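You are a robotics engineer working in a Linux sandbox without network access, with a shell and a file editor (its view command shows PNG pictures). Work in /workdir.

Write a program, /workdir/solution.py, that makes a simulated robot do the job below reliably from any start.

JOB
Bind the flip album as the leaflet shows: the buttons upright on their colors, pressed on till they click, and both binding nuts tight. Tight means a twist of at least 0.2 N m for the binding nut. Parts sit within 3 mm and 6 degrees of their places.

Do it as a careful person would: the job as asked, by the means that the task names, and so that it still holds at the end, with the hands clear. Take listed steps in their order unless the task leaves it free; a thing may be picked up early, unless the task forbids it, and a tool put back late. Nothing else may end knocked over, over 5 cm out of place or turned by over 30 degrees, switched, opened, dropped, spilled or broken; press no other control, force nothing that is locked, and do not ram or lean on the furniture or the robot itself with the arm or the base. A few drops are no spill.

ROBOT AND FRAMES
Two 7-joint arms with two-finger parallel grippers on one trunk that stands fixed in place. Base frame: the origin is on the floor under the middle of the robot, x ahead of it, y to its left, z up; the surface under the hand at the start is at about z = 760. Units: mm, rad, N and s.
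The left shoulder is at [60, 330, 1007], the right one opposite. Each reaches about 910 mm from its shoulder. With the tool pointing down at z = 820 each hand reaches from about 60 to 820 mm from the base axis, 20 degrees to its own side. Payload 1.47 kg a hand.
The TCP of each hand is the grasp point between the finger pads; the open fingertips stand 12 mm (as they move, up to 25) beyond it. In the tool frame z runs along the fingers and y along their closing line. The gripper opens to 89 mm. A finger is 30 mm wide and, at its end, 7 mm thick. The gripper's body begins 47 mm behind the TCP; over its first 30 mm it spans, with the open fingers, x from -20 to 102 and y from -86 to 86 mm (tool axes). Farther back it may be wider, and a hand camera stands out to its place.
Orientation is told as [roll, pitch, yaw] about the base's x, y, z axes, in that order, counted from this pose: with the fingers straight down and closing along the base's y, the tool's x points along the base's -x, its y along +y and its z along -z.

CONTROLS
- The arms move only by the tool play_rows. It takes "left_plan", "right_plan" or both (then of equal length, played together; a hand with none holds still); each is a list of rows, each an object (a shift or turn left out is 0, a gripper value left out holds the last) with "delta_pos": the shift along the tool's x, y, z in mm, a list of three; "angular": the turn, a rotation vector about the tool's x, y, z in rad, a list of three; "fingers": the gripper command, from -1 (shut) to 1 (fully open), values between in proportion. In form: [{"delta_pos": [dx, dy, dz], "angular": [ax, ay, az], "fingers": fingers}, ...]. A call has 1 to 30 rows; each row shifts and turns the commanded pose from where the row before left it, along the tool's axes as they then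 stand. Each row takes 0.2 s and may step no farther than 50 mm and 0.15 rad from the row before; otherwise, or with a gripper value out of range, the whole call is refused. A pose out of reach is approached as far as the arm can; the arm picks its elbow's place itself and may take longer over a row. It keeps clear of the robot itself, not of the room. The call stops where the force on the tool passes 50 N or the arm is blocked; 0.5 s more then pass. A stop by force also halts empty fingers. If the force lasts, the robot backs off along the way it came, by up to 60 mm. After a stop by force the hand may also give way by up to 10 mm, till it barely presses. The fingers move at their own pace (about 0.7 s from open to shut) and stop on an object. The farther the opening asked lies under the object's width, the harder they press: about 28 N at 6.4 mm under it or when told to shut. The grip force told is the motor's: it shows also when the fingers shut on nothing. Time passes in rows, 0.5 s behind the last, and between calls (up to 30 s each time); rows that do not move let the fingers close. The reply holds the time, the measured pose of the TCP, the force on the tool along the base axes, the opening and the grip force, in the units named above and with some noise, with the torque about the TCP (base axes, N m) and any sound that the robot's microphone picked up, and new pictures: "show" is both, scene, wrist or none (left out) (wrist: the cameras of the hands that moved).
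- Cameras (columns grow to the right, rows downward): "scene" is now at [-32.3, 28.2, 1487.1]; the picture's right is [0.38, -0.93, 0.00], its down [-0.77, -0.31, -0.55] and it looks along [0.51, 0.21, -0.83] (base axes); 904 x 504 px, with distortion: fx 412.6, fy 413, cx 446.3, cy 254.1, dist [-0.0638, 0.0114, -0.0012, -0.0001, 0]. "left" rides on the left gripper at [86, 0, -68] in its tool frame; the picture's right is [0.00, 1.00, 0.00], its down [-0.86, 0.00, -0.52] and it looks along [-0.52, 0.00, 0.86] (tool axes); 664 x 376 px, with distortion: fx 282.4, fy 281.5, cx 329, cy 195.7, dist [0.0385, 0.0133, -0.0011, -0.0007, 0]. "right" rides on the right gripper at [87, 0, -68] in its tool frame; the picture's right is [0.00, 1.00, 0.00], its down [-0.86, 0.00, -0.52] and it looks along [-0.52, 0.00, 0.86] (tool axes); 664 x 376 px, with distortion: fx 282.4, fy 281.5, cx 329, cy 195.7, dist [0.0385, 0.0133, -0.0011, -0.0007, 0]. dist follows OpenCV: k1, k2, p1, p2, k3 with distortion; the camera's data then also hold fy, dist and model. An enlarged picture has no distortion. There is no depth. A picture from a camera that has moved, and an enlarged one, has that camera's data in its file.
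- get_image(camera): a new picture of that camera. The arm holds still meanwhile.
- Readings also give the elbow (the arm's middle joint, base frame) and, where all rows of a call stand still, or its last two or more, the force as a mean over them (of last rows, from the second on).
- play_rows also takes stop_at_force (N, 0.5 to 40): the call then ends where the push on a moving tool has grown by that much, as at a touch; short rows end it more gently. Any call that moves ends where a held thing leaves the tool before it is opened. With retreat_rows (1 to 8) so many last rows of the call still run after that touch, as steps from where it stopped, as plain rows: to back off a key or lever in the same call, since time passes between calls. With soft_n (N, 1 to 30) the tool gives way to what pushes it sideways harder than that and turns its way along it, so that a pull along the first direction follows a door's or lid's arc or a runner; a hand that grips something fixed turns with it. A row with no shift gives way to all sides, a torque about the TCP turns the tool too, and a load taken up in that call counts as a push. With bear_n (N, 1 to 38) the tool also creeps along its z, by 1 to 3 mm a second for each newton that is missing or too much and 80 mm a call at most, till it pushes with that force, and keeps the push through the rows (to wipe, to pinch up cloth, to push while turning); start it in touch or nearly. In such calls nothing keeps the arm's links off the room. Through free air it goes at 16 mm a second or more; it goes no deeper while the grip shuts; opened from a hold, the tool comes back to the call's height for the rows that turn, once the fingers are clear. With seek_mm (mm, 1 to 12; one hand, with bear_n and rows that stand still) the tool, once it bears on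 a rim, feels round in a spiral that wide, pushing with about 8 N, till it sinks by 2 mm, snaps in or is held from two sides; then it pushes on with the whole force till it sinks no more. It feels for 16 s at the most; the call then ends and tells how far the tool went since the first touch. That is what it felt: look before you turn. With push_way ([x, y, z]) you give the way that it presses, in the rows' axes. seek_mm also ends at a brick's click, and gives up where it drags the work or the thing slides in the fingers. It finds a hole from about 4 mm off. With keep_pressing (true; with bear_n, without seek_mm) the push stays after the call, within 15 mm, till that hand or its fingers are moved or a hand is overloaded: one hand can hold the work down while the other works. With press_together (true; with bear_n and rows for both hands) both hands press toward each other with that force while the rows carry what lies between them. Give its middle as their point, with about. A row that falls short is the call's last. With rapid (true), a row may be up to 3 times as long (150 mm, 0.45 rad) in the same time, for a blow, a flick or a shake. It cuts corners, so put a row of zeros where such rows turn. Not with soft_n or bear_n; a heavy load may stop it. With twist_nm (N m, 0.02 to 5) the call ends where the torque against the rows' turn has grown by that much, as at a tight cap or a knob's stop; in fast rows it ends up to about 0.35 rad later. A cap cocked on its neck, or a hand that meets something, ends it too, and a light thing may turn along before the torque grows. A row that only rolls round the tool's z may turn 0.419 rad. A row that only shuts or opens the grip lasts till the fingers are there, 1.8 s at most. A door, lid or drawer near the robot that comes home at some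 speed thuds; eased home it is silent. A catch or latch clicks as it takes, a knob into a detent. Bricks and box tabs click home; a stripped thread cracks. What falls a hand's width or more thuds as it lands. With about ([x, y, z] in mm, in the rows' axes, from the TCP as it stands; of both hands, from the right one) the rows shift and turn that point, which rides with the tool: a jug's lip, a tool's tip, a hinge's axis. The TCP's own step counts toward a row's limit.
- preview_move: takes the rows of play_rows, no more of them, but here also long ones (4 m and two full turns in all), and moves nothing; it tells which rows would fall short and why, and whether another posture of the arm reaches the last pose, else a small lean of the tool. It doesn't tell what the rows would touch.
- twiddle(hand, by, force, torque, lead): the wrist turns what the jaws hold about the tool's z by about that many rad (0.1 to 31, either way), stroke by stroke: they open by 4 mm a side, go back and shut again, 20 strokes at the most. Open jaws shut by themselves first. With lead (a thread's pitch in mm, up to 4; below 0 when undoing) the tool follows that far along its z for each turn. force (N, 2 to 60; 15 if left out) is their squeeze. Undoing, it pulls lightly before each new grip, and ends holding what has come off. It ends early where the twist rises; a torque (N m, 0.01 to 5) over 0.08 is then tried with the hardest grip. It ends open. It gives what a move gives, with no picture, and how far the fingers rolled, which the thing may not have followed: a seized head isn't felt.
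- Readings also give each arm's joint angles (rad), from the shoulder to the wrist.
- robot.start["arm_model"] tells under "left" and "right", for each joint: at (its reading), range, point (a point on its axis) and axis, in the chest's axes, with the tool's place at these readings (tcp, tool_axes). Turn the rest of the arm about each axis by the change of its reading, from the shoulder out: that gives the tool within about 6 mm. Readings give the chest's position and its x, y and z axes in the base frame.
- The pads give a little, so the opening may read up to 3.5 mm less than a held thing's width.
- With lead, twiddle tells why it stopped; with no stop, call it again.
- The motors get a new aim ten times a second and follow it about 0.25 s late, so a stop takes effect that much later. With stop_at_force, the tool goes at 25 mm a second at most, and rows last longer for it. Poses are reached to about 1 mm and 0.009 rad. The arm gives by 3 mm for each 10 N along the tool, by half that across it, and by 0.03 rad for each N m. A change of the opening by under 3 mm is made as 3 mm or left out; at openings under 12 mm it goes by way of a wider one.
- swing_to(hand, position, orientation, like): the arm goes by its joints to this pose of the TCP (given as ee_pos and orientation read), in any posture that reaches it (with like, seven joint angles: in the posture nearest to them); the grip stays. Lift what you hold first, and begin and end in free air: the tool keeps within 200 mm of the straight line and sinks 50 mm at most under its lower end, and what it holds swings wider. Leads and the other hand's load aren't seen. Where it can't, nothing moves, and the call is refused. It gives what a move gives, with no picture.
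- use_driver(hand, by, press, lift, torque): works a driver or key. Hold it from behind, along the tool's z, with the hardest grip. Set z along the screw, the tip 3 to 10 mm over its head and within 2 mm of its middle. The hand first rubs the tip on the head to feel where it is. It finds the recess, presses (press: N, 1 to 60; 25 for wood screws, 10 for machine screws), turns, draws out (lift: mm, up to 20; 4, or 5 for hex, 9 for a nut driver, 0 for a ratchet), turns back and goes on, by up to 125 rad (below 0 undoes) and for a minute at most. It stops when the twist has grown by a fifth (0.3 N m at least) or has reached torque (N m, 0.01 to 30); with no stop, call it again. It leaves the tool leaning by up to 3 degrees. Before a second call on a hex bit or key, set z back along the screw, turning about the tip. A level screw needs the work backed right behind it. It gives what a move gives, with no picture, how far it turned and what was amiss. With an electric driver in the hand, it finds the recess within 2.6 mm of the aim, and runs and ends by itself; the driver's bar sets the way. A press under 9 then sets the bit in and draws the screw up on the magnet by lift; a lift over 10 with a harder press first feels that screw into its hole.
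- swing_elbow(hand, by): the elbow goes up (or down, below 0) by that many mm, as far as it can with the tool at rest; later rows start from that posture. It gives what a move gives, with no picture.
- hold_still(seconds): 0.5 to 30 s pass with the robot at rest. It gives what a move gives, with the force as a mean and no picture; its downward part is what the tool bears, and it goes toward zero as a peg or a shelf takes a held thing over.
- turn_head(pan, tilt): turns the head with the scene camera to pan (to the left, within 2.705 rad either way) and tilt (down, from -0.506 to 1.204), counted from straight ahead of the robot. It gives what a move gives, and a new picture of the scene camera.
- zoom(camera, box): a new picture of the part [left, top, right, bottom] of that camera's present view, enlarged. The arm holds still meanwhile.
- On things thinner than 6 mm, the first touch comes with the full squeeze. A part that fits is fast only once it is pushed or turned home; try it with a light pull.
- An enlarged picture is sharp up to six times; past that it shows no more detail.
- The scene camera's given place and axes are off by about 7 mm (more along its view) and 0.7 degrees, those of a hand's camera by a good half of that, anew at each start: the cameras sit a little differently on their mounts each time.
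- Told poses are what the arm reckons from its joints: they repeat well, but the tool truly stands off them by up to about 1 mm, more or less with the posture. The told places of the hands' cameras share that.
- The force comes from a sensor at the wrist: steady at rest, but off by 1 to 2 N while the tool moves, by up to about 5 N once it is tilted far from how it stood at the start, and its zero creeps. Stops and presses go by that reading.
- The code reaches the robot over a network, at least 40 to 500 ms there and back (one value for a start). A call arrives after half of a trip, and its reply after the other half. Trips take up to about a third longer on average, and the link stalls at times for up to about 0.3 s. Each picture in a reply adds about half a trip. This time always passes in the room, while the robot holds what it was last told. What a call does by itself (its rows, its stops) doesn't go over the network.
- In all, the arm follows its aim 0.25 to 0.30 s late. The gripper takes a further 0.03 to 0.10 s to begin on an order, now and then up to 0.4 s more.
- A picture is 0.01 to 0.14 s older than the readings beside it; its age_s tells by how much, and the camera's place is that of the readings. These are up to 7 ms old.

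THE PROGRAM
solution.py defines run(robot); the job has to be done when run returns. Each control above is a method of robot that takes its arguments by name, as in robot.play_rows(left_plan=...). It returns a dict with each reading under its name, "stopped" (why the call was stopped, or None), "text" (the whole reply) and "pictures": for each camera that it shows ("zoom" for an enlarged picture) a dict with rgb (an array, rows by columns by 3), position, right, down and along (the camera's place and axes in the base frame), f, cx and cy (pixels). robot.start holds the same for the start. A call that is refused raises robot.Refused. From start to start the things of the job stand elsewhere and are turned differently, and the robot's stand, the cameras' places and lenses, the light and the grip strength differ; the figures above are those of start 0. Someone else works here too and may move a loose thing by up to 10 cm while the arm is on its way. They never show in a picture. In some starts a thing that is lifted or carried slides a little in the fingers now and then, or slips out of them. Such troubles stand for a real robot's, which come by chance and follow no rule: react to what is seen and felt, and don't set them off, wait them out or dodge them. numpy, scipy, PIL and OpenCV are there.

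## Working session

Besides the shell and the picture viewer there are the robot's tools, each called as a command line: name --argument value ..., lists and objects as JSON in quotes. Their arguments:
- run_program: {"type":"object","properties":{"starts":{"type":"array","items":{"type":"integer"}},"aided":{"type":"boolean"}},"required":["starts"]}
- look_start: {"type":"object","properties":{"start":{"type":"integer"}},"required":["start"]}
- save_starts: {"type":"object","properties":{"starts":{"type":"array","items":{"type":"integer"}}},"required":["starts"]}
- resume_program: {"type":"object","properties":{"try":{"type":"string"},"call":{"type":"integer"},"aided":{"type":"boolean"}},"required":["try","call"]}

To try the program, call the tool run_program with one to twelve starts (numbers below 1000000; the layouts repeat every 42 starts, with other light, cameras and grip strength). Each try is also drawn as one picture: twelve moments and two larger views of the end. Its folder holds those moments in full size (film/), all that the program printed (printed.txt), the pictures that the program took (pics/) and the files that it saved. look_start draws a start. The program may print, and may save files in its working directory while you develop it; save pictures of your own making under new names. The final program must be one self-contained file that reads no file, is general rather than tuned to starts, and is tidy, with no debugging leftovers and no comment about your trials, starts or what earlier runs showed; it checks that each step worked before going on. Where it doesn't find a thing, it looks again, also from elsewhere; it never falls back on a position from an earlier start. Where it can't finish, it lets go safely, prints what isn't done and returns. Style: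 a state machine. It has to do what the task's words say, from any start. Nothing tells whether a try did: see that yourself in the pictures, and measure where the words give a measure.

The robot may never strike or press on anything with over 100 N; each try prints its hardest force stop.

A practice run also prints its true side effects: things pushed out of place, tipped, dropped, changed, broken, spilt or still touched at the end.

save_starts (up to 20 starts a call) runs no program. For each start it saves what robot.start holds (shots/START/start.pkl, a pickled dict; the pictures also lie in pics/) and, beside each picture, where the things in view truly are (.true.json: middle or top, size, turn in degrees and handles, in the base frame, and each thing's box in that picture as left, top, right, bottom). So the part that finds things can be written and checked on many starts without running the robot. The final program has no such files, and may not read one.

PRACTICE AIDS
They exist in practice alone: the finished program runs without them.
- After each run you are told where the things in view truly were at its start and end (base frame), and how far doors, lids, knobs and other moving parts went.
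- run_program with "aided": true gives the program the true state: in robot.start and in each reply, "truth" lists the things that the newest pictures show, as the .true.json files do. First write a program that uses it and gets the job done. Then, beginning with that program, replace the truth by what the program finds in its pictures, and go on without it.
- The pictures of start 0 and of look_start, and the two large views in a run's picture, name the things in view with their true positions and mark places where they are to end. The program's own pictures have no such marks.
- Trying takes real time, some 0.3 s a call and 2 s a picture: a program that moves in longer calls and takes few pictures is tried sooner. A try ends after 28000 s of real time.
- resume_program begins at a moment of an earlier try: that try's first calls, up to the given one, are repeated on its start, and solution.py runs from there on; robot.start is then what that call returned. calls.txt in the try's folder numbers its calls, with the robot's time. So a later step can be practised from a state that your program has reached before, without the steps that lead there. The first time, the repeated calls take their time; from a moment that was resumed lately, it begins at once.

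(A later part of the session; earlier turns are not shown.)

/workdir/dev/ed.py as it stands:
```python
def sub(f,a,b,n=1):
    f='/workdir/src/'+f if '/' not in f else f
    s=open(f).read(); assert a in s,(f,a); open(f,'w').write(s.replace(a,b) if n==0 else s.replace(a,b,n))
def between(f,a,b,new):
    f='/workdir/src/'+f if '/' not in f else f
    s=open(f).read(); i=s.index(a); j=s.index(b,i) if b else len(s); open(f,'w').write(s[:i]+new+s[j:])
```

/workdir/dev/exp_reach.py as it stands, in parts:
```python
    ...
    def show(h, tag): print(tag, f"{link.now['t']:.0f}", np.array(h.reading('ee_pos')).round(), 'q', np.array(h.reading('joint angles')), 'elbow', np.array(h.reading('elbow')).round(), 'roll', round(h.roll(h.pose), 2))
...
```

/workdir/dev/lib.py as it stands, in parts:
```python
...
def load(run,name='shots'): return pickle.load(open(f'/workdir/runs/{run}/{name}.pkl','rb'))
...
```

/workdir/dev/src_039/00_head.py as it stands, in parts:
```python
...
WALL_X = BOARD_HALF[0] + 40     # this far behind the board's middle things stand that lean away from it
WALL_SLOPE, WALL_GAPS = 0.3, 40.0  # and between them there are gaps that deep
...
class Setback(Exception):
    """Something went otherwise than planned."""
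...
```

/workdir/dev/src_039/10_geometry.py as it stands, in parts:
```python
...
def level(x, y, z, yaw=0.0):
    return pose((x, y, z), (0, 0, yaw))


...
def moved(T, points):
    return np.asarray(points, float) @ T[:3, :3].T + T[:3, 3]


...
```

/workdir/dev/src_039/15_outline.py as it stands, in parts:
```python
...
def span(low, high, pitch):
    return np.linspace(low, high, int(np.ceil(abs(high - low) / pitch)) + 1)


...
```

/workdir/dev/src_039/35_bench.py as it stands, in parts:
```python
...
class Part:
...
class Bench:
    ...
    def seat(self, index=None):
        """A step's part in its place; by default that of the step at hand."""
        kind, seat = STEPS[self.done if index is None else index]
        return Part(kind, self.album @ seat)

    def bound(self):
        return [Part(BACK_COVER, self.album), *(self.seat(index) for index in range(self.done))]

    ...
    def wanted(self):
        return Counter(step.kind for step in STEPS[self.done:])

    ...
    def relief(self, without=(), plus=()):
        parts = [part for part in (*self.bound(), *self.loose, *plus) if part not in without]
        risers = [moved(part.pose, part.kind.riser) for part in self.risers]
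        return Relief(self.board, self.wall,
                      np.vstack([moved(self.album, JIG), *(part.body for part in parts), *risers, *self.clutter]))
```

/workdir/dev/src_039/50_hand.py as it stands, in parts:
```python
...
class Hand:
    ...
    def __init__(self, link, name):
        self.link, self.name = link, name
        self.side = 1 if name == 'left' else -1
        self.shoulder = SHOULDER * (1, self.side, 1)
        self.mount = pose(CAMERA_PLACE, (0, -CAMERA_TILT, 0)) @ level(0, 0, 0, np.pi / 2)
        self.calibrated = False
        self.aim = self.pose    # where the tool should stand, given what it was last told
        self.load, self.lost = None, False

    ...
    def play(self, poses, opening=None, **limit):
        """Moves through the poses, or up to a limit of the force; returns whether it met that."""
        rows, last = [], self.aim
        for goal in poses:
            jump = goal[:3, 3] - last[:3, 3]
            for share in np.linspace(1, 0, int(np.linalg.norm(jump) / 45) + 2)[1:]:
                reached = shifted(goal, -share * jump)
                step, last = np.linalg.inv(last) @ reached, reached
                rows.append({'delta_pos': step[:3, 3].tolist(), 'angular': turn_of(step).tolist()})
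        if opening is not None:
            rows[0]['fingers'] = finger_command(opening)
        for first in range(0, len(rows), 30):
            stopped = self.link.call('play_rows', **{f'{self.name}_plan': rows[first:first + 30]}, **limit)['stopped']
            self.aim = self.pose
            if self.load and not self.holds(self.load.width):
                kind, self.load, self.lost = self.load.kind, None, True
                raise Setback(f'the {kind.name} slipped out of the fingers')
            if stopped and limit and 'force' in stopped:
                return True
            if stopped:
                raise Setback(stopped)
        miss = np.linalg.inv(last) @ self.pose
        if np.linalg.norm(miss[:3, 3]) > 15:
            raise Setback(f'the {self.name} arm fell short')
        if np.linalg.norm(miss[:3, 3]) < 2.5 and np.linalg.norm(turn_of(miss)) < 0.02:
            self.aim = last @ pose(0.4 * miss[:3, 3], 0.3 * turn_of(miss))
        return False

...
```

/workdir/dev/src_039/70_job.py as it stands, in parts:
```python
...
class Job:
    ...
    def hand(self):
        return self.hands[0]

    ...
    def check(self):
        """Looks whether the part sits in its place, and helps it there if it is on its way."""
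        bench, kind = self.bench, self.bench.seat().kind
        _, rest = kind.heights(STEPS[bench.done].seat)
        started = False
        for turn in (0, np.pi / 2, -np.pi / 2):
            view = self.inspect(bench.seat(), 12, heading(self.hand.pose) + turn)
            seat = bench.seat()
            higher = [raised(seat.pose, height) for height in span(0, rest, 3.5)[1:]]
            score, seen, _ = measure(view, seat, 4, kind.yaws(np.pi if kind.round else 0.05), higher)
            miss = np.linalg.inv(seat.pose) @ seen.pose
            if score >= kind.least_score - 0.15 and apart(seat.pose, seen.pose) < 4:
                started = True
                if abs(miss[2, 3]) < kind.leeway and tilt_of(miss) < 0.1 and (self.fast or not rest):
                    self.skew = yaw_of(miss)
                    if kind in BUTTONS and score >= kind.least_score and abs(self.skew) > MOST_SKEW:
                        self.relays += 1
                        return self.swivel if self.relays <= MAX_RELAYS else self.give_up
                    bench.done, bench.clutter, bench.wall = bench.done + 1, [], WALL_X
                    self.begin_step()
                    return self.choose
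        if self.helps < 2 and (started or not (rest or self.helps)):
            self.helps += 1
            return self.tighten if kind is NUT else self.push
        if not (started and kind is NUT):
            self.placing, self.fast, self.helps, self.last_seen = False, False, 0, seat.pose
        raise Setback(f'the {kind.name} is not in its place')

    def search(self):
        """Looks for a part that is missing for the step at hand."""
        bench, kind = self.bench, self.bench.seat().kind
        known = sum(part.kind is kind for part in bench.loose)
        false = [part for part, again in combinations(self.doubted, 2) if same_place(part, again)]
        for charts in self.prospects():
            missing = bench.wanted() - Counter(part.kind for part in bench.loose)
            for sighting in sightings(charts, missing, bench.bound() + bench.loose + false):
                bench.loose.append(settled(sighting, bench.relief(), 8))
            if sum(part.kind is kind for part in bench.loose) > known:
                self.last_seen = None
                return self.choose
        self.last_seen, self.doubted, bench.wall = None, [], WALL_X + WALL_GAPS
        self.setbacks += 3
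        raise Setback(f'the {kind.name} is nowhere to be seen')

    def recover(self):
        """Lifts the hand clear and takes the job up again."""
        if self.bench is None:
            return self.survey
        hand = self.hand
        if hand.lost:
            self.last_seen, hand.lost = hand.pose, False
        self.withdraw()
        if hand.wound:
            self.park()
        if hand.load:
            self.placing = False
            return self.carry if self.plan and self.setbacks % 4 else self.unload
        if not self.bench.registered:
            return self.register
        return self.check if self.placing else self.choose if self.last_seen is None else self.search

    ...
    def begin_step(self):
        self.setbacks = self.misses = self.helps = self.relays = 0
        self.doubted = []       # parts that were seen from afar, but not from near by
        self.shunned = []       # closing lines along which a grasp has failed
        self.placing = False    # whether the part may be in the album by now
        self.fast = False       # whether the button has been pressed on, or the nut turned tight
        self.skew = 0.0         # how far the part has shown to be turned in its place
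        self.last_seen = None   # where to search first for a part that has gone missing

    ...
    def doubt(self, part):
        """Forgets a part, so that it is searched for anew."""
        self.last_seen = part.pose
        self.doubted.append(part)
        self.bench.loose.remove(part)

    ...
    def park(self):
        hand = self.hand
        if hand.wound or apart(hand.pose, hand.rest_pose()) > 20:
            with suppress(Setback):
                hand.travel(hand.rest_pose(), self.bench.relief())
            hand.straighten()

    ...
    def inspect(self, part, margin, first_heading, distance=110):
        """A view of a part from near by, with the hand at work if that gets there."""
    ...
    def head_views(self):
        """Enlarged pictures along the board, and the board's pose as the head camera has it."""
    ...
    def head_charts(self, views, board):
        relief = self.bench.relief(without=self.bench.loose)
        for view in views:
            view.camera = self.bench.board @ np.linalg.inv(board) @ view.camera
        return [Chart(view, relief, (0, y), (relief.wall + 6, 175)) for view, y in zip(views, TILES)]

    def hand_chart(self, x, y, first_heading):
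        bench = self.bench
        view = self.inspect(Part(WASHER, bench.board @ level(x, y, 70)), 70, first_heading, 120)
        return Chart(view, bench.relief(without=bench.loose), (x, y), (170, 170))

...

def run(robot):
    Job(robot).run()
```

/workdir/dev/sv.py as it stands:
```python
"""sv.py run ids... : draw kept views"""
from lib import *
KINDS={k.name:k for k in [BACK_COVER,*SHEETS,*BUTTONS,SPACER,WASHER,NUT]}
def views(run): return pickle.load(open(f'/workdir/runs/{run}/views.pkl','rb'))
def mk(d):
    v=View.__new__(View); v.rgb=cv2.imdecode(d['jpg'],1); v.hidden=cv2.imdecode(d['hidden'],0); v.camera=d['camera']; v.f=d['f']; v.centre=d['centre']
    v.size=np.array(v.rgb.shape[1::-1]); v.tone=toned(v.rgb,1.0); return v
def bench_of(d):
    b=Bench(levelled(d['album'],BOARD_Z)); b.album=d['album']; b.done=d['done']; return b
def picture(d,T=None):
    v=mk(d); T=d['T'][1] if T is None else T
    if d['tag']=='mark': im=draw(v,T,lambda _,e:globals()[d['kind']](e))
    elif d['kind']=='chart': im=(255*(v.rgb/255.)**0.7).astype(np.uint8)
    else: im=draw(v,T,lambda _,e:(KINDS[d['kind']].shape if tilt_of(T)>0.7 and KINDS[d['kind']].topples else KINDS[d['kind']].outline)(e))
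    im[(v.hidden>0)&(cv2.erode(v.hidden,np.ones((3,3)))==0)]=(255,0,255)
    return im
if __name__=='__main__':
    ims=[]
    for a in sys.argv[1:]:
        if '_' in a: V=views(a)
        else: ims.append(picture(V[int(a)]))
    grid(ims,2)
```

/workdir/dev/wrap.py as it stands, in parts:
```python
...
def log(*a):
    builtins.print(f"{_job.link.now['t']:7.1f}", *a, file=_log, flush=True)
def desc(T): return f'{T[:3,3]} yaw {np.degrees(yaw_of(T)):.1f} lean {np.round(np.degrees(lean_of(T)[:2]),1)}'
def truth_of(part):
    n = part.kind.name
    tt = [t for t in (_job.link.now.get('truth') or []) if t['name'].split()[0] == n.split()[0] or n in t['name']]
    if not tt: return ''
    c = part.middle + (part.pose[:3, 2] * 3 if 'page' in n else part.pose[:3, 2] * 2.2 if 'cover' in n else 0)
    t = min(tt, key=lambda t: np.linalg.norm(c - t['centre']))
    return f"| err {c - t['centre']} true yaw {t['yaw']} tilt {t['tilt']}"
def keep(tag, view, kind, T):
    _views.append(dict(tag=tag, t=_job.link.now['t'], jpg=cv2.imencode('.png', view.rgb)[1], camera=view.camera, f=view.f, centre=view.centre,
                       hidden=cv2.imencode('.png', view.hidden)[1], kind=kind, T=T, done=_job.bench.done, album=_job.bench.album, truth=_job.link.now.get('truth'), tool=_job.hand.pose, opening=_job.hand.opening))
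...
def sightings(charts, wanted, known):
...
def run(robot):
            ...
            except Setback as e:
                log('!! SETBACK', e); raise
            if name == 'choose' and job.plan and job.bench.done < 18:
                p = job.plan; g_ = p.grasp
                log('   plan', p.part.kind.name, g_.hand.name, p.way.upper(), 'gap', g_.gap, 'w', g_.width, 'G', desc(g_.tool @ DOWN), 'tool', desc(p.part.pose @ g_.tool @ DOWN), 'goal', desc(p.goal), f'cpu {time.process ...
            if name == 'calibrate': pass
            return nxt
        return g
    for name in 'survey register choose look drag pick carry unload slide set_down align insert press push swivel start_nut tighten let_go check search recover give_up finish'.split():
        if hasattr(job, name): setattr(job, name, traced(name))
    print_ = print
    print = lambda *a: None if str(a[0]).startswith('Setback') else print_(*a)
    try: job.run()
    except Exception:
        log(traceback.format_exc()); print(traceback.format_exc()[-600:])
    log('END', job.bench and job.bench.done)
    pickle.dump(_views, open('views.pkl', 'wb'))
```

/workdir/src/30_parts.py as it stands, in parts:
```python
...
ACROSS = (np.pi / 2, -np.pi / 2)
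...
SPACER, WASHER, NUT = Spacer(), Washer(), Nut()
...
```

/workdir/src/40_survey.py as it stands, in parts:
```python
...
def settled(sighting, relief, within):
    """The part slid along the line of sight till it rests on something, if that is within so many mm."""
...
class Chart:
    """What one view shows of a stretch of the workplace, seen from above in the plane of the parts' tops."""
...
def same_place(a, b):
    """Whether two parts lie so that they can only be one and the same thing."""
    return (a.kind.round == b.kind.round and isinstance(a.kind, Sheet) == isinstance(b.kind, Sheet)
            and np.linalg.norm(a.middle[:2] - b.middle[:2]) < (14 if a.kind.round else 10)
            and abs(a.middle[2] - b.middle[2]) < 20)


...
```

```bash
cd /workdir; cat src/15_outline.py src/20_view.py; cat dev/ed.py dev/lg.sh dev/sum.py
```

```text
# ---------------------------------------------------------------- outlines (points, tangents) and solids

def joined(*outlines):
    return tuple(np.vstack(group) for group in zip(*outlines))


def line(a, b, pitch=2.0):
    a, b = np.array(a, float), np.array(b, float)
    length = np.linalg.norm(b - a)
    n = max(1, round(length / pitch))
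    return a + (np.arange(n)[:, None] + 0.5) / n * (b - a), np.tile((b - a) / length, (n, 1))


def polygon(corners, pitch=0.55):
    points = np.array([(*map(float, corner.split(',')), 0) for corner in corners.split()])
    return joined(*(line(a, b, pitch) for a, b in zip(points, np.roll(points, 1, 0))))


def arc(x, y, z, radius, middle=0.0, half=np.pi, pitch=1.0):
    n = max(6, round(2 * half * radius / pitch))
    a = middle + half * (2 * (np.arange(n) + 0.5) / n - 1)
    return (np.c_[x + radius * np.cos(a), y + radius * np.sin(a), np.full(n, z)],
            np.c_[-np.sin(a), np.cos(a), np.zeros(n)])


def box(x, y, z, half_x, half_y, corner=3.0, pitch=2.0, eye=None, depth=0.0):
    """A level rectangle; with eye and depth, the silhouette of the block under it."""
    sides = []
    for s in (-1, 1):
        zx, zy = (z - depth * (eye is not None and s * (eye[k] - (x, y)[k]) > (half_x, half_y)[k]) for k in (0, 1))
        sides += [line((x + s * half_x, y - half_y + corner, zx), (x + s * half_x, y + half_y - corner, zx), pitch),
                  line((x - half_x + corner, y + s * half_y, zy), (x + half_x - corner, y + s * half_y, zy), pitch)]
    return joined(*sides)


def facing(eye, x, y, radius):
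    """The middle and the half width (angles) of the side of an upright cylinder that shows from eye."""
    away = np.hypot(eye[0] - x, eye[1] - y)
    return np.arctan2(eye[1] - y, eye[0] - x), np.arccos(min(0.99, radius / max(away, 1e-6)))


def flanks(eye, x, y, top, bottom, radius):
    """The two lines that bound an upright cylinder as seen from eye."""
    toward, half = facing(eye, x, y, radius)
    spots = [(x + radius * np.cos(toward + s * half), y + radius * np.sin(toward + s * half)) for s in (-1, 1)]
    return joined(*(line((*spot, top), (*spot, bottom), 1.0) for spot in spots))


def drum(eye, radius, top, bottom):
    """The silhouette of a cylinder about the z axis."""
    toward, half = facing(eye, 0, 0, radius)
    rims = [arc(0, 0, z, radius, toward + np.pi, np.pi - half) if shown else arc(0, 0, z, radius, toward, half)
            for z, shown in ((top, eye[2] > top), (bottom, eye[2] < bottom))]
    return joined(*rims, flanks(eye, 0, 0, top, bottom, radius))


def knurl(z, radius, middle=0.0, half=np.pi):
    """A toothed rim about the z axis."""
    a = np.arange(2 * NUT_TEETH + 1) * np.pi / NUT_TEETH
    corners = radius * (1 - 0.045 * (np.arange(len(a)) % 2))[:, None] * np.c_[np.cos(a), np.sin(a), 0 * a] + (0, 0, z)
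    sides, shown = np.diff(corners, axis=0), np.abs(wrapped(a[1:] - middle)) <= half
    return (corners[:-1] + sides / 2)[shown], (sides / np.linalg.norm(sides, axis=1, keepdims=True))[shown]


def unhidden(outline, eye, drums, ways=(1,)):
    """What shows of an outline from eye past these cylinders (radius, top, bottom) about the z axis.
    With ways (1, -1), what stands in front of them is left out as well: their silhouette remains."""
    points, tangents = outline
    rays = (eye - points) / np.linalg.norm(eye - points, axis=1, keepdims=True)
    x, y, z = (points + np.outer(ways, np.r_[0.6, span(1.3, 26, 1.5)]).reshape(-1, 1, 1) * rays).T
    hidden = np.any([(np.hypot(x, y) < radius) & (z < top) & (z > bottom) for radius, top, bottom in drums], axis=(0, 2))
    return points[~hidden], tangents[~hidden]


def span(low, high, pitch):
    return np.linspace(low, high, int(np.ceil(abs(high - low) / pitch)) + 1)


def lattice(xs, ys, zs):
    return np.stack(np.meshgrid(xs, ys, zs), -1).reshape(-1, 3)


def block(x, y, half_x, half_y, top, bottom=None):
    """Points that fill a block."""
    return lattice(span(x - half_x, x + half_x, 0.9), span(y - half_y, y + half_y, 0.9),
                   span(top, top if bottom is None else bottom, 3.0))


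def cylinder(x, y, radius, top, bottom=None):
    points = block(x, y, radius, radius, top, bottom)
    return points[np.hypot(points[:, 0] - x, points[:, 1] - y) <= radius + 0.2]


# ---------------------------------------------------------------- pictures and edge fitting

def told_camera(picture):
    u, _, v = np.linalg.svd(np.array([picture['right'], picture['down'], picture['along']]).T)
    T = pose(picture['position'])
    T[:3, :3] = u @ v
    return T


class View:
    """A picture, free of distortion, and the pose of the camera that took it."""

    def __init__(self, picture, camera=None):
        self.camera = told_camera(picture) if camera is None else camera
        self.f = picture['f']
        self.centre = np.array([picture['cx'], picture['cy']])
        self.rgb = np.ascontiguousarray(picture['rgb'])
        if picture.get('dist') is not None:
            lens = np.array([[self.f, 0, picture['cx']], [0, self.f, picture['cy']], [0, 0, 1]])
            actual = lens.copy()
            actual[1, 1] = picture.get('fy', self.f)
            self.rgb = cv2.undistort(self.rgb, actual, np.array(picture['dist'], float), None, lens)
        self.size = np.array(self.rgb.shape[1::-1])
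        self.tone = toned(self.rgb, 1.0)
        self.hidden = np.zeros(self.rgb.shape[:2], np.uint8)

    def project(self, points):
        d = (np.asarray(points, float) - self.camera[:3, 3]) @ self.camera[:3, :3]
        return d[..., :2] / np.maximum(d[..., 2:], 1.0) * self.f + self.centre

    def shows(self, uv, border=3):
        inside = np.all((uv >= border) & (uv < self.size - 1 - border), axis=-1)
        u, v = np.moveaxis(np.clip(uv, 0, self.size - 1).astype(int), -1, 0)
        return inside & (self.hidden[v, u] == 0)

    def hide(self, points):
        hull = cv2.convexHull(np.clip(self.project(points), -1e4, 1e4).astype(np.int32))
        cv2.fillConvexPoly(self.hidden, hull, 1)

    def slid(self, T, z):
        """The pose that looks the same as T but lies at height z."""
        ray = T[:3, 3] - self.camera[:3, 3]
        return shifted(T, ray * (z - T[2, 3]) / ray[2])

    def mm_per_pixel(self, point):
        return (point - self.camera[:3, 3]) @ self.camera[:3, 2] / self.f

    def flattened(self, T, half, step):
        """The plane z = 0 of T as seen from above (rows along x, columns along y), and where it shows."""
        xs, ys = (np.arange(-round(h / step), round(h / step) + 1) * step for h in half)
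        uv = self.project(moved(T, np.stack(np.broadcast_arrays(xs[:, None], ys[None], 0.0), -1)))
        shrink = step / self.mm_per_pixel(T[:3, 3])
        source = cv2.GaussianBlur(self.rgb, (0, 0), 0.35 * shrink) if shrink > 1.5 else self.rgb
        flat = cv2.remap(source, uv.astype(np.float32), None, cv2.INTER_LINEAR, borderMode=cv2.BORDER_REPLICATE)
        return flat, self.shows(uv)

    def edges(self, points, tangents, reach):
        """For each model point: the image normal, the offset along it to the best edge, whether the
        point is in sight, and how clear that edge is (0 to 1)."""
        uv = self.project(points)
        along = self.project(points + 0.01 * tangents) - uv
        along /= np.linalg.norm(along, axis=1, keepdims=True) + 1e-12
        normal = along[:, ::-1] * (1, -1)
        steps = np.arange(-reach - 1.5, reach + 1.6, 0.5)
        line = uv[:, None] + steps[None, :, None] * normal[:, None]
        profile = np.mean([cv2.remap(self.tone, (line + k * along[:, None]).astype(np.float32), None,
                                     cv2.INTER_LINEAR, borderMode=cv2.BORDER_REPLICATE)
                           for k in (-3, -1.5, 0, 1.5, 3)], axis=0)
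        slope = np.linalg.norm(profile[:, 2:] - profile[:, :-2], axis=2)
        steps, middle = steps[2:-2], slope[:, 1:-1]
        peak = (middle >= slope[:, :-2]) & (middle >= slope[:, 2:]) & (middle > FAINTEST_EDGE)
        merit = peak * np.sqrt(middle) * np.exp(-(steps / reach) ** 2)
        i, j = np.arange(len(uv)), merit.argmax(1)
        a, b, c = slope[i, j], slope[i, j + 1], slope[i, j + 2]
        offset = steps[j] + np.clip(0.25 * (a - c) / np.minimum(a - 2 * b + c, -1e-6), -0.5, 0.5)
        shown = self.shows(uv)
        return normal, offset, shown, (shown & (merit[i, j] > 0)) * b * b / (b * b + FAIR_EDGE ** 2)


def toned(rgb, blur):
    """Brightness on a scale on which edges in shadow count nearly as much as lit ones."""
    return cv2.GaussianBlur(16 * np.sqrt(rgb.astype(np.float32) + 4), (0, 0), blur)


def refine(views, outline, T, spread, reaches):
    """Fits the pose T of an outline to the edges in the views.

    outline(view, eye) gives points and tangents in the thing's frame; spread tells how far T may be off
    (three shifts, three turns); reaches are the search widths in mm. Returns the pose and the share of
    the outline that lies on edges.
    """
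    spread = np.array(spread, float)
    nudges = np.eye(6) * (0.05, 0.05, 0.05, 0.001, 0.001, 0.001)
    x = np.zeros(6)
    for reach in (*reaches, reaches[-1]):
        now, columns = T @ pose(x[:3], x[3:]), []
        for view in views:
            points, tangents = outline(view, moved(np.linalg.inv(now), view.camera[:3, 3]))
            pixels = max(2.0, reach / view.mm_per_pixel(now[:3, 3]))
            normal, *found = view.edges(moved(now, points), tangents @ now[:3, :3].T, pixels)
            uv = view.project(moved(now, points))
            slopes = [((view.project(moved(T @ pose(*np.split(x + n, 2)), points)) - uv) * normal).sum(1) / n.max()
                      for n in nudges]
            columns.append((np.array(slopes).T, *found))
        J, gap, shown, clear = map(np.concatenate, zip(*columns))
        if clear.sum() < 8:
            return T, 0.0
        step, scale = np.zeros(6), max(0.5, pixels / 4)
        for _ in range(6):
            weight = clear / (scale ** 2 + (gap - J @ step) ** 2)
            step = np.linalg.solve(J.T @ (J * weight[:, None]) + np.diag(spread ** -2),
                                   J.T @ (gap * weight) - x / spread ** 2)
        x += step
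    on_edge = np.abs(gap - J @ step) < max(1.0, 0.15 / views[0].mm_per_pixel(T[:3, 3]))
    return T @ pose(x[:3], x[3:]), clear[on_edge].sum() / shown.sum()


def edge_field(flat, shown):
    """Edge directions (as the cosine and sine of the doubled angle), at about equal weight for all edges."""
    tone = toned(flat, 0.7)
    dx, dy = (cv2.Sobel(tone, cv2.CV_32F, *order, scale=1 / 8) for order in ((0, 1), (1, 0)))
    weight = cv2.erode(shown.astype(np.uint8), np.ones((5, 5))) / ((dx * dx + dy * dy).sum(2) + CLEAR_EDGE ** 2)
    return [cv2.GaussianBlur((c.sum(2) * weight).astype(np.float32), (0, 0), 0.7)
            for c in (dx * dx - dy * dy, 2 * dx * dy)]


def match(field, step, outline, yaws, eye):
    """How well an outline, as it looks from eye, fits at each cell of an edge field, and at which yaw best."""
    best, best_yaw = np.full(field[0].shape, -1, np.float32), np.zeros(field[0].shape, np.float32)
    for yaw in yaws:
        spun = level(0, 0, 0, yaw)
        points, tangents = (a @ spun[:3, :3].T for a in outline(eye @ spun[:3, :3]))
        flat, ahead = ((eye + (p - eye) * eye[2] / (eye[2] - p[:, 2:]))[:, :2]
                       for p in (points, points + 0.01 * tangents))
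        angle = 2 * np.arctan2(*(ahead - flat).T[::-1]) + np.pi
        cells = np.round(flat / step).astype(int)
        half = np.abs(cells).max(0)
        score = 0
        for channel, weights in zip(field, (np.cos(angle), np.sin(angle))):
            kernel = np.zeros(2 * half + 1, np.float32)
            np.add.at(kernel, tuple((cells + half).T), weights / len(points))
            score = score + cv2.filter2D(channel, -1, kernel, borderType=cv2.BORDER_CONSTANT)
        best_yaw[score > best] = yaw
        best = np.maximum(best, score)
    return best, best_yaw


def peaks(score, step, gap, count):
    """The highest places of a map, at least gap mm apart, as (score, x, y, cell) counted from its middle."""
    score, found = score.copy(), []
    for _ in range(count):
        cell = np.unravel_index(score.argmax(), score.shape)
        found.append((float(score[cell]), *((np.array(cell) - np.array(score.shape) // 2) * step), cell))
        cv2.circle(score, (int(cell[1]), int(cell[0])), int(gap / step), -9.0, -1)
    return found


def candidates(view, outline, guesses, within, yaws, step, count):
    """Searches round each guessed pose, in its plane, for so many matches. Returns their poses, best first."""
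    finds = []
    for guess in guesses:
        eye = moved(np.linalg.inv(guess), view.camera[:3, 3])
        extent = np.max([np.abs(moved(level(0, 0, 0, yaw), outline(eye)[0])) for yaw in yaws], axis=(0, 1))
        field = edge_field(*view.flattened(guess, extent[:2] + extent[2] + within + 2, step))
        score, yaw = match(field, step, outline, yaws, eye)
        near = tuple(slice(n // 2 - int(within / step), n // 2 + int(within / step) + 1) for n in score.shape)
        finds += [(value, guess @ level(x, y, 0, yaw[near][cell]))
                  for value, x, y, cell in peaks(score[near], step, 4 * step, count)]
    return [T for _, T in sorted(finds, key=lambda find: -find[0])]


def polished(view, outline, T, spread, step):
    """Fits a match that was found on a grid of that step. Returns pose and score."""
    return refine([view], lambda _, eye: outline(eye), T, spread, step * np.array([2.0, 1.4, 0.9, 0.7]))


def locate(view, outline, guesses, within, yaws, spread, step=0.6, tries=3):
    """The best fit (pose and score) round the guessed poses."""
    finds = candidates(view, outline, guesses, within, yaws, step, max(2, tries // len(guesses)))
    return max((polished(view, outline, T, spread, step) for T in finds[:tries]), key=lambda fit: fit[1])


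def sub(f,a,b,n=1):
    f='/workdir/src/'+f if '/' not in f else f
    s=open(f).read(); assert a in s,(f,a); open(f,'w').write(s.replace(a,b) if n==0 else s.replace(a,b,n))
def between(f,a,b,new):
    f='/workdir/src/'+f if '/' not in f else f
    s=open(f).read(); i=s.index(a); j=s.index(b,i) if b else len(s); open(f,'w').write(s[:i]+new+s[j:])
#!/bin/bash
# lg.sh run t0 t1 [width]
awk -v a=$2 -v b=$3 '$1>=a && $1<=b' /workdir/runs/$1/log.txt | sed 's/  */ /g; s/\[ /[/g; s/ \]/]/g; s/stopped in row \([0-9]*\) ([a-z]* hand): the force on the tool changed.*/TOUCH r\1/; s/ play / /; s/ (after call/ (c/' | cut -c1-${4:-190}
import sys,glob,re
run=sys.argv[1]
for d in sorted(glob.glob(f'/workdir/runs/{run}_start*'),key=lambda d:int(d.split('start')[-1])):
    try: L=open(d+'/log.txt').read().split('\n')
    except Exception: print(d,'no log'); continue
    step=0; out=[]
    for l in L:
        m=re.search(r' step (-?\d+)',l)
        if m: step=int(m[1])
        if 'SETBACK' in l: out.append(f"{l.split()[0]}/{step}:{l.split('SETBACK')[1][:60]}")
        if 'Error' in l: out.append(l[:100])
    print(d.split('_')[-1],[l.strip() for l in L if ' END' in l],len(out),' |'.join(out[:int(sys.argv[2]) if len(sys.argv)>2 else 8]))
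```

```bash
cd /workdir; cat dev/f1.py; cat dev/drops.py; python dev/drops.py 039 | head -60; ls runs | sed 's/_start.*//' | sort | uniq -c | tail -8
```

```text
from sv import *
from drops import drops
ims=[]
for run,kn,i,p,o,n in drops(sys.argv[2:]):
    k=KINDS[kn]
    if k.round or (k is SPACER)!=(sys.argv[1]=='s'): continue
    d=views(run)[i]; v=mk(d); t0=time.time()
    yaw=o[2]-np.pi/2 if abs(o[2]-np.pi/2)<1.5 else o[2]+np.pi/2
    s=find_fallen(v,Part(k,level(*p,yaw)),bench_of(d).bound()); T2=s.part.pose
    print(run,kn,i,n,f'{s.score:.2f}',(T2[:3,3]-[p[0],p[1],BOARD_Z]).round(1),np.degrees(lean_of(T2)[:2]).round(),f'yaw {np.degrees(yaw_of(T2)-yaw):.0f} {time.time()-t0:.1f}s',flush=True)
    ims.append(cv2.resize(draw(v,T2,lambda _,e:k.outline(e)),None,fx=0.6,fy=0.6,interpolation=cv2.INTER_AREA))
if sys.argv[1]=='s': grid(ims,4)
"""list drops: run, kind, first chart id, hand pose at the drop"""
import sys,glob,re,os
def drops(runs):
    for r in runs:
        for d in sorted(glob.glob(f'/workdir/runs/{r}_start*')):
            L=open(d+'/log.txt').read().split('\n')
            for i,l in enumerate(L):
                m=re.search(r'SETBACK the (.*) slipped out',l)
                if not m: continue
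                n=re.findall(r'\[([^\]]*)\]',L[i-1]); p=[float(v) for v in n[0].split()]; o=[float(v) for v in n[1].split()]
                for k in L[i+1:i+12]:
                    s=re.search(r'sightings#(\d+) (\d+)',k)
                    if s: yield os.path.basename(d),m[1],int(s[1]),p,o,int(s[2]); break
if __name__=='__main__':
    for d in drops(sys.argv[1:]): print(d)
('039_start45', 'green page', 11, [381.8, 255.4, 861.2], [-0.0, -0.0, 1.57], 0)
('039_start46', 'spacer', 6, [482.8, -45.3, 823.9], [0.0, 0.0, 1.57], 0)
('039_start46', 'cream page', 27, [467.6, 368.3, 844.4], [-0.0, -0.0, 1.57], 0)
('039_start46', 'spacer', 41, [485.3, 92.4, 846.4], [-0.0, 0.0, 1.57], 1)
('039_start46', 'spacer', 59, [542.5, 156.2, 857.8], [-0.01, -0.0, 1.57], 1)
('039_start46', 'orange page', 66, [424.4, 499.9, 818.1], [0.0, -0.0, 1.57], 1)
('039_start46', 'front cover', 78, [443.6, 272.0, 861.3], [0.0, 0.0, 1.57], 0)
('039_start47', 'green page', 11, [574.6, 199.1, 832.6], [0.0, 0.0, 1.57], 1)
('039_start47', 'spacer', 18, [648.0, -134.8, 832.1], [0.05, 0.02, 2.66], 1)
('039_start47', 'cream page', 38, [578.5, 107.6, 861.9], [0.0, -0.0, 1.57], 0)
('039_start48', 'green page', 11, [474.3, 323.7, 821.2], [0.0, 0.0, 1.57], 1)
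('039_start48', 'pumpkin button', 62, [514.0, 68.7, 854.6], [0.0, 0.0, 0.62], 1)
('039_start48', 'washer', 85, [499.6, 223.9, 865.2], [0.0, 0.0, 2.23], 1)
('039_start50', 'spacer', 6, [473.1, -65.9, 820.9], [0.0, 0.0, 1.58], 0)
('039_start50', 'cream page', 27, [445.4, 299.6, 858.0], [-0.0, -0.0, 1.57], 0)
('039_start50', 'spacer', 55, [531.6, 251.5, 868.7], [0.0, -0.0, 1.58], 0)
('039_start51', 'spacer', 6, [431.9, -95.6, 824.2], [0.0, -0.0, 1.57], 1)
('039_start51', 'green page', 16, [376.4, 230.3, 862.2], [-0.0, 0.0, 1.57], 1)
('039_start51', 'spacer', 23, [469.9, -91.4, 823.7], [0.0, 0.0, 1.57], 1)
('039_start51', 'spacer', 38, [387.0, -117.6, 819.4], [0.0, 0.01, 1.57], 1)
('039_start51', 'orange page', 58, [375.4, 328.9, 842.4], [-0.0, -0.01, 1.57], 1)
('039_start51', 'front cover', 70, [439.8, 292.6, 860.8], [-0.0, -0.01, 1.57], 1)
('039_start51', 'washer', 100, [398.6, 222.1, 867.0], [-0.01, -0.0, 2.23], 1)
('039_start53', 'green page', 11, [373.9, 321.0, 824.2], [-0.0, -0.01, 1.57], 1)
('039_start53', 'purple page', 33, [376.0, 191.0, 861.3], [-0.0, 0.0, 1.56], 0)
('039_start7', 'spacer', 6, [583.9, -293.0, 825.8], [0.0, 0.01, 1.57], 0)
('039_start7', 'green page', 17, [529.7, 6.4, 861.6], [-0.0, -0.0, 1.57], 1)
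('039_start7', 'spacer', 24, [629.0, -74.2, 859.9], [0.0, 0.0, 1.57], 1)
('039_start7', 'spacer', 36, [615.7, -44.4, 868.8], [0.0, -0.0, 1.57], 1)
('039_start7', 'purple page', 43, [528.8, 6.3, 861.4], [0.0, -0.0, 1.57], 0)
      1 032
      8 033
      8 034
      4 035
      1 036
      1 037
      8 038
      8 039
```

```bash
cd /workdir; cp -r src dev/src_040pre; PYTHONPATH=dev python - <<'E'
from ed import *
# 1. seek
sub('50_hand.py',"self.load, self.lost = None, False","self.load = self.lost = None")
sub('50_hand.py',"""                kind, self.load, self.lost = self.load.kind, None, True
                raise Setback(f'the {kind.name} slipped out of the fingers')""","""                self.lost, self.load = self.carried, None
                raise Setback(f'the {self.lost.kind.name} slipped out of the fingers')""")
between('70_job.py',"    def search(self):","    def recover(self):",'''    def seek(self):
        """Looks round the place where a part was last seen; it may have fallen there, or been moved from there."""
        lost, self.last_seen = self.last_seen, None
        x, y, _ = moved(np.linalg.inv(self.bench.board), lost.middle)
        for turn in ACROSS:
            chart = self.hand_chart(np.clip(x, -60, 60), np.clip(y, -400, 400), turn, 70 if lost.kind.round else 110)
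            if self.found_in([chart]):
                return self.choose
            if not lost.kind.round:
                sighting = find_fallen(chart.view, lost, self.known())
                if sighting.score >= lost.kind.least_score - 0.04:
                    self.bench.loose.append(settled(sighting, self.bench.relief(), 8))
                    return self.choose
        return self.search

    def search(self):
        """Looks everywhere for a part that is missing for the step at hand: from the head, then all along the board."""
        self.park()
        if self.found_in(self.head_charts(*self.head_views())):
            return self.choose
        if any(self.found_in([self.hand_chart(0, y, np.pi / 2, 70)]) for y in span(-360, 360, 120)):
            return self.choose
        self.doubted, self.bench.wall = [], WALL_X + WALL_GAPS
        self.setbacks += 3
        raise Setback(f'the {self.bench.seat().kind.name} is nowhere to be seen')

''')
sub('70_job.py',"self.last_seen, hand.lost = hand.pose, False","self.last_seen, hand.lost = hand.lost, None")
sub('70_job.py',"return self.check if self.placing else self.choose if self.last_seen is None else self.search","return self.check if self.placing else self.seek if self.last_seen else self.choose")
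sub('70_job.py',"False, False, 0, seat.pose","False, False, 0, seat")
sub('70_job.py',"        self.last_seen = part.pose\n","        self.last_seen = part\n")
sub('70_job.py',"# where to search first for a part that has gone missing","# a part that has gone missing, as it was last seen")
between('70_job.py',"    def hand_chart(self","\n\ndef run(robot)",'''    def hand_chart(self, x, y, first_heading, margin):
        bench = self.bench
        view = self.inspect(Part(WASHER, bench.board @ level(x, y, 70)), margin, first_heading + np.pi * self.setbacks, 120)
        return Chart(view, bench.relief(without=bench.loose), (x, y), (170, 170))

    def known(self):
        """The parts that a search is to pass by, with those that have twice turned out not to be there."""
        false = [part for part, again in combinations(self.doubted, 2) if same_place(part, again)]
        return self.bench.bound() + self.bench.loose + false

    def found_in(self, charts):
        """Notes the missing parts that these charts show. Returns whether the one for the step at hand is among them."""
        bench = self.bench
        found = sightings(charts, bench.wanted() - Counter(part.kind for part in bench.loose), self.known())
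        for sighting in found:
            bench.loose.append(settled(sighting, bench.relief(), 8))
        return any(sighting.part.kind is bench.seat().kind for sighting in found)
''')
sub('/workdir/dev/wrap.py',"check search recover","check seek search recover")
sub('/workdir/dev/wrap.py',"def run(robot):",'''_find_fallen = find_fallen
def find_fallen(view, part, known):
    s = _find_fallen(view, part, known)
    log(f'   fallen#{len(_views)}', part.kind.name, f'{s.score:.2f}', 'shift', s.part.middle - part.middle, desc(s.part.pose), truth_of(s.part))
    keep('fallen', view, part.kind.name, (part.pose, s.part.pose))
    return s
def run(robot):''')
E
grep -n "last_seen" src/70_job.py; grep -n "WASHER\|washer" runs/039_start48/log.txt runs/039_start51/log.txt | cut -c1-260 | tail -40
```

```text
328:            self.placing, self.fast, self.helps, self.last_seen = False, False, 0, seat
333:        lost, self.last_seen = self.last_seen, None
363:            self.last_seen, hand.lost = hand.lost, None
372:        return self.check if self.placing else self.seek if self.last_seen else self.choose
403:        self.last_seen = None   # a part that has gone missing, as it was last seen
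441:        self.last_seen = part
runs/039_start51/log.txt:1040: 1243.2    sightings#179 0 of 1 missing ['washer']
runs/039_start51/log.txt:1044: 1250.7        washer 0.65 [ 188.34 -197.86    3.68] yaw -0.7 lean [-19.6   4.8] tilt 20
runs/039_start51/log.txt:1048: 1259.5    measure#184 washer 0.45 shift [-3.06 12.64 -5.16] tilt 26 [611.2   -6.59 764.44] yaw -0.5 lean [-1.3 26. ] 
runs/039_start51/log.txt:1050: 1263.3    measure#185 washer 0.36 shift [-8.83 13.79  3.26] tilt 17 [604.6   -4.96 772.98] yaw 0.1 lean [-16.9  -1.1] 
runs/039_start51/log.txt:1051: 1263.3 !! SETBACK the washer is not where it was seen
runs/039_start51/log.txt:1055: 1265.6    sightings#186 0 of 1 missing ['washer']
runs/039_start51/log.txt:1059: 1273.2        washer 0.62 [ 189.05 -198.36    1.56] yaw 0.0 lean [-6.9 13.2] tilt 15
runs/039_start51/log.txt:1064: 1286.1    measure#191 washer 0.45 shift [-0.61 11.69 -2.66] tilt 14 [613.68  -7.47 764.91] yaw 0.1 lean [-6.8 12.1] 
runs/039_start51/log.txt:1066: 1287.4    measure#192 washer 0.44 shift [ 0.2  11.6  -3.99] tilt 13 [614.47  -7.57 763.58] yaw 0.1 lean [-6.4 11.6] 
runs/039_start51/log.txt:1067: 1287.4 !! SETBACK the washer is not where it was seen
runs/039_start51/log.txt:1072: 1291.0        washer 0.60 [ 168.37 -199.04   -2.17] yaw -1.5 lean [ 11.4 -10.2] tilt 15
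runs/039_start51/log.txt:1076: 1295.9    measure#194 washer 0.35 shift [ 7.09  8.54 -3.61] tilt 16 [600.91 -11.14 761.71] yaw -0.7 lean [-5.2 15.5] 
runs/039_start51/log.txt:1078: 1297.4    measure#195 washer 0.35 shift [ 6.63  8.55 -3.12] tilt 17 [600.47 -11.15 762.19] yaw -0.8 lean [-4.6 16.4] 
runs/039_start51/log.txt:1079: 1297.4 !! SETBACK the washer is not where it was seen
runs/039_start51/log.txt:1084: 1305.8    sightings#196 0 of 1 missing ['washer']
runs/039_start51/log.txt:1087: 1315.7    sightings#197 0 of 1 missing ['washer']
runs/039_start51/log.txt:1090: 1325.3    sightings#201 0 of 1 missing ['washer']
runs/039_start51/log.txt:1092: 1327.7    sightings#202 0 of 1 missing ['washer']
runs/039_start51/log.txt:1094: 1330.2    sightings#203 0 of 1 missing ['washer']
runs/039_start51/log.txt:1096: 1332.5    sightings#204 0 of 1 missing ['washer']
runs/039_start51/log.txt:1098: 1334.8    sightings#205 0 of 1 missing ['washer']
runs/039_start51/log.txt:1100: 1337.2    sightings#206 0 of 1 missing ['washer']
runs/039_start51/log.txt:1102: 1339.7    sightings#207 0 of 1 missing ['washer']
runs/039_start51/log.txt:1103: 1339.7 !! SETBACK the washer is nowhere to be seen
runs/039_start51/log.txt:1110: 1343.2        washer 0.71 [-72.72  45.88   3.46] yaw 0.9 lean [-6.   4.8] tilt 8
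runs/039_start51/log.txt:1114: 1350.5    measure#212 washer 0.64 shift [ 0.48  0.36 -0.81] tilt 7 [352.41 225.27 769.66] yaw 1.2 lean [-7.  -0.5] 
runs/039_start51/log.txt:1117: 1350.5 !! SETBACK there is no way to pick up the washer
runs/039_start51/log.txt:1122: 1386.2        washer 0.71 [-73.5   47.75  -5.55] yaw 0.1 lean [10.4  3. ] tilt 11
runs/039_start51/log.txt:1126: 1389.3    measure#214 washer 0.64 shift [ 0.37  1.   -0.33] tilt 0 [352.11 228.35 760.15] yaw 0.1 lean [-0.2 -0.4] 
runs/039_start51/log.txt:1129: 1389.3 !! SETBACK there is no way to pick up the washer
runs/039_start51/log.txt:1133: 1401.2    sightings#215 0 of 1 missing ['washer']
runs/039_start51/log.txt:1137: 1406.3        washer 0.64 [ 189.07 -198.4     1.47] yaw 0.0 lean [-7.4 13. ] tilt 15
runs/039_start51/log.txt:1142: 1419.2    measure#220 washer 0.42 shift [ 0.74 11.87 -4.23] tilt 13 [615.02  -7.38 763.25] yaw -0.0 lean [-5.7 11.1] 
runs/039_start51/log.txt:1144: 1420.5    measure#221 washer 0.46 shift [-0.01 11.58 -3.29] tilt 13 [614.27  -7.68 764.19] yaw -0.0 lean [-5.6 11.2] 
runs/039_start51/log.txt:1145: 1420.5 !! SETBACK the washer is not where it was seen
runs/039_start51/log.txt:1149: 1424.1    sightings#222 0 of 1 missing ['washer']
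runs/039_start51/log.txt:1153: 1431.5        washer 0.62 [ 177.7  -179.61   -0.97] yaw -1.1 lean [ -7.6 -25.8] tilt 27
runs/039_start51/log.txt:1157: 1440.5    measure#227 washer 0.51 shift [ -5.31 -12.31  -5.86] tilt 25 [596.36 -12.88 760.69] yaw 0.5 lean [ -0.4 -25.4] 
runs/039_start51/log.txt:1159: 1444.0    measure#228 washer 0.31 shift [ 4.75 -7.56  0.19] tilt 37 [606.14  -7.86 766.54] yaw -0.9 lean [ -9.7 -36.1] 
runs/039_start51/log.txt:1160: 1444.0 !! SETBACK the washer is not where it was seen
```

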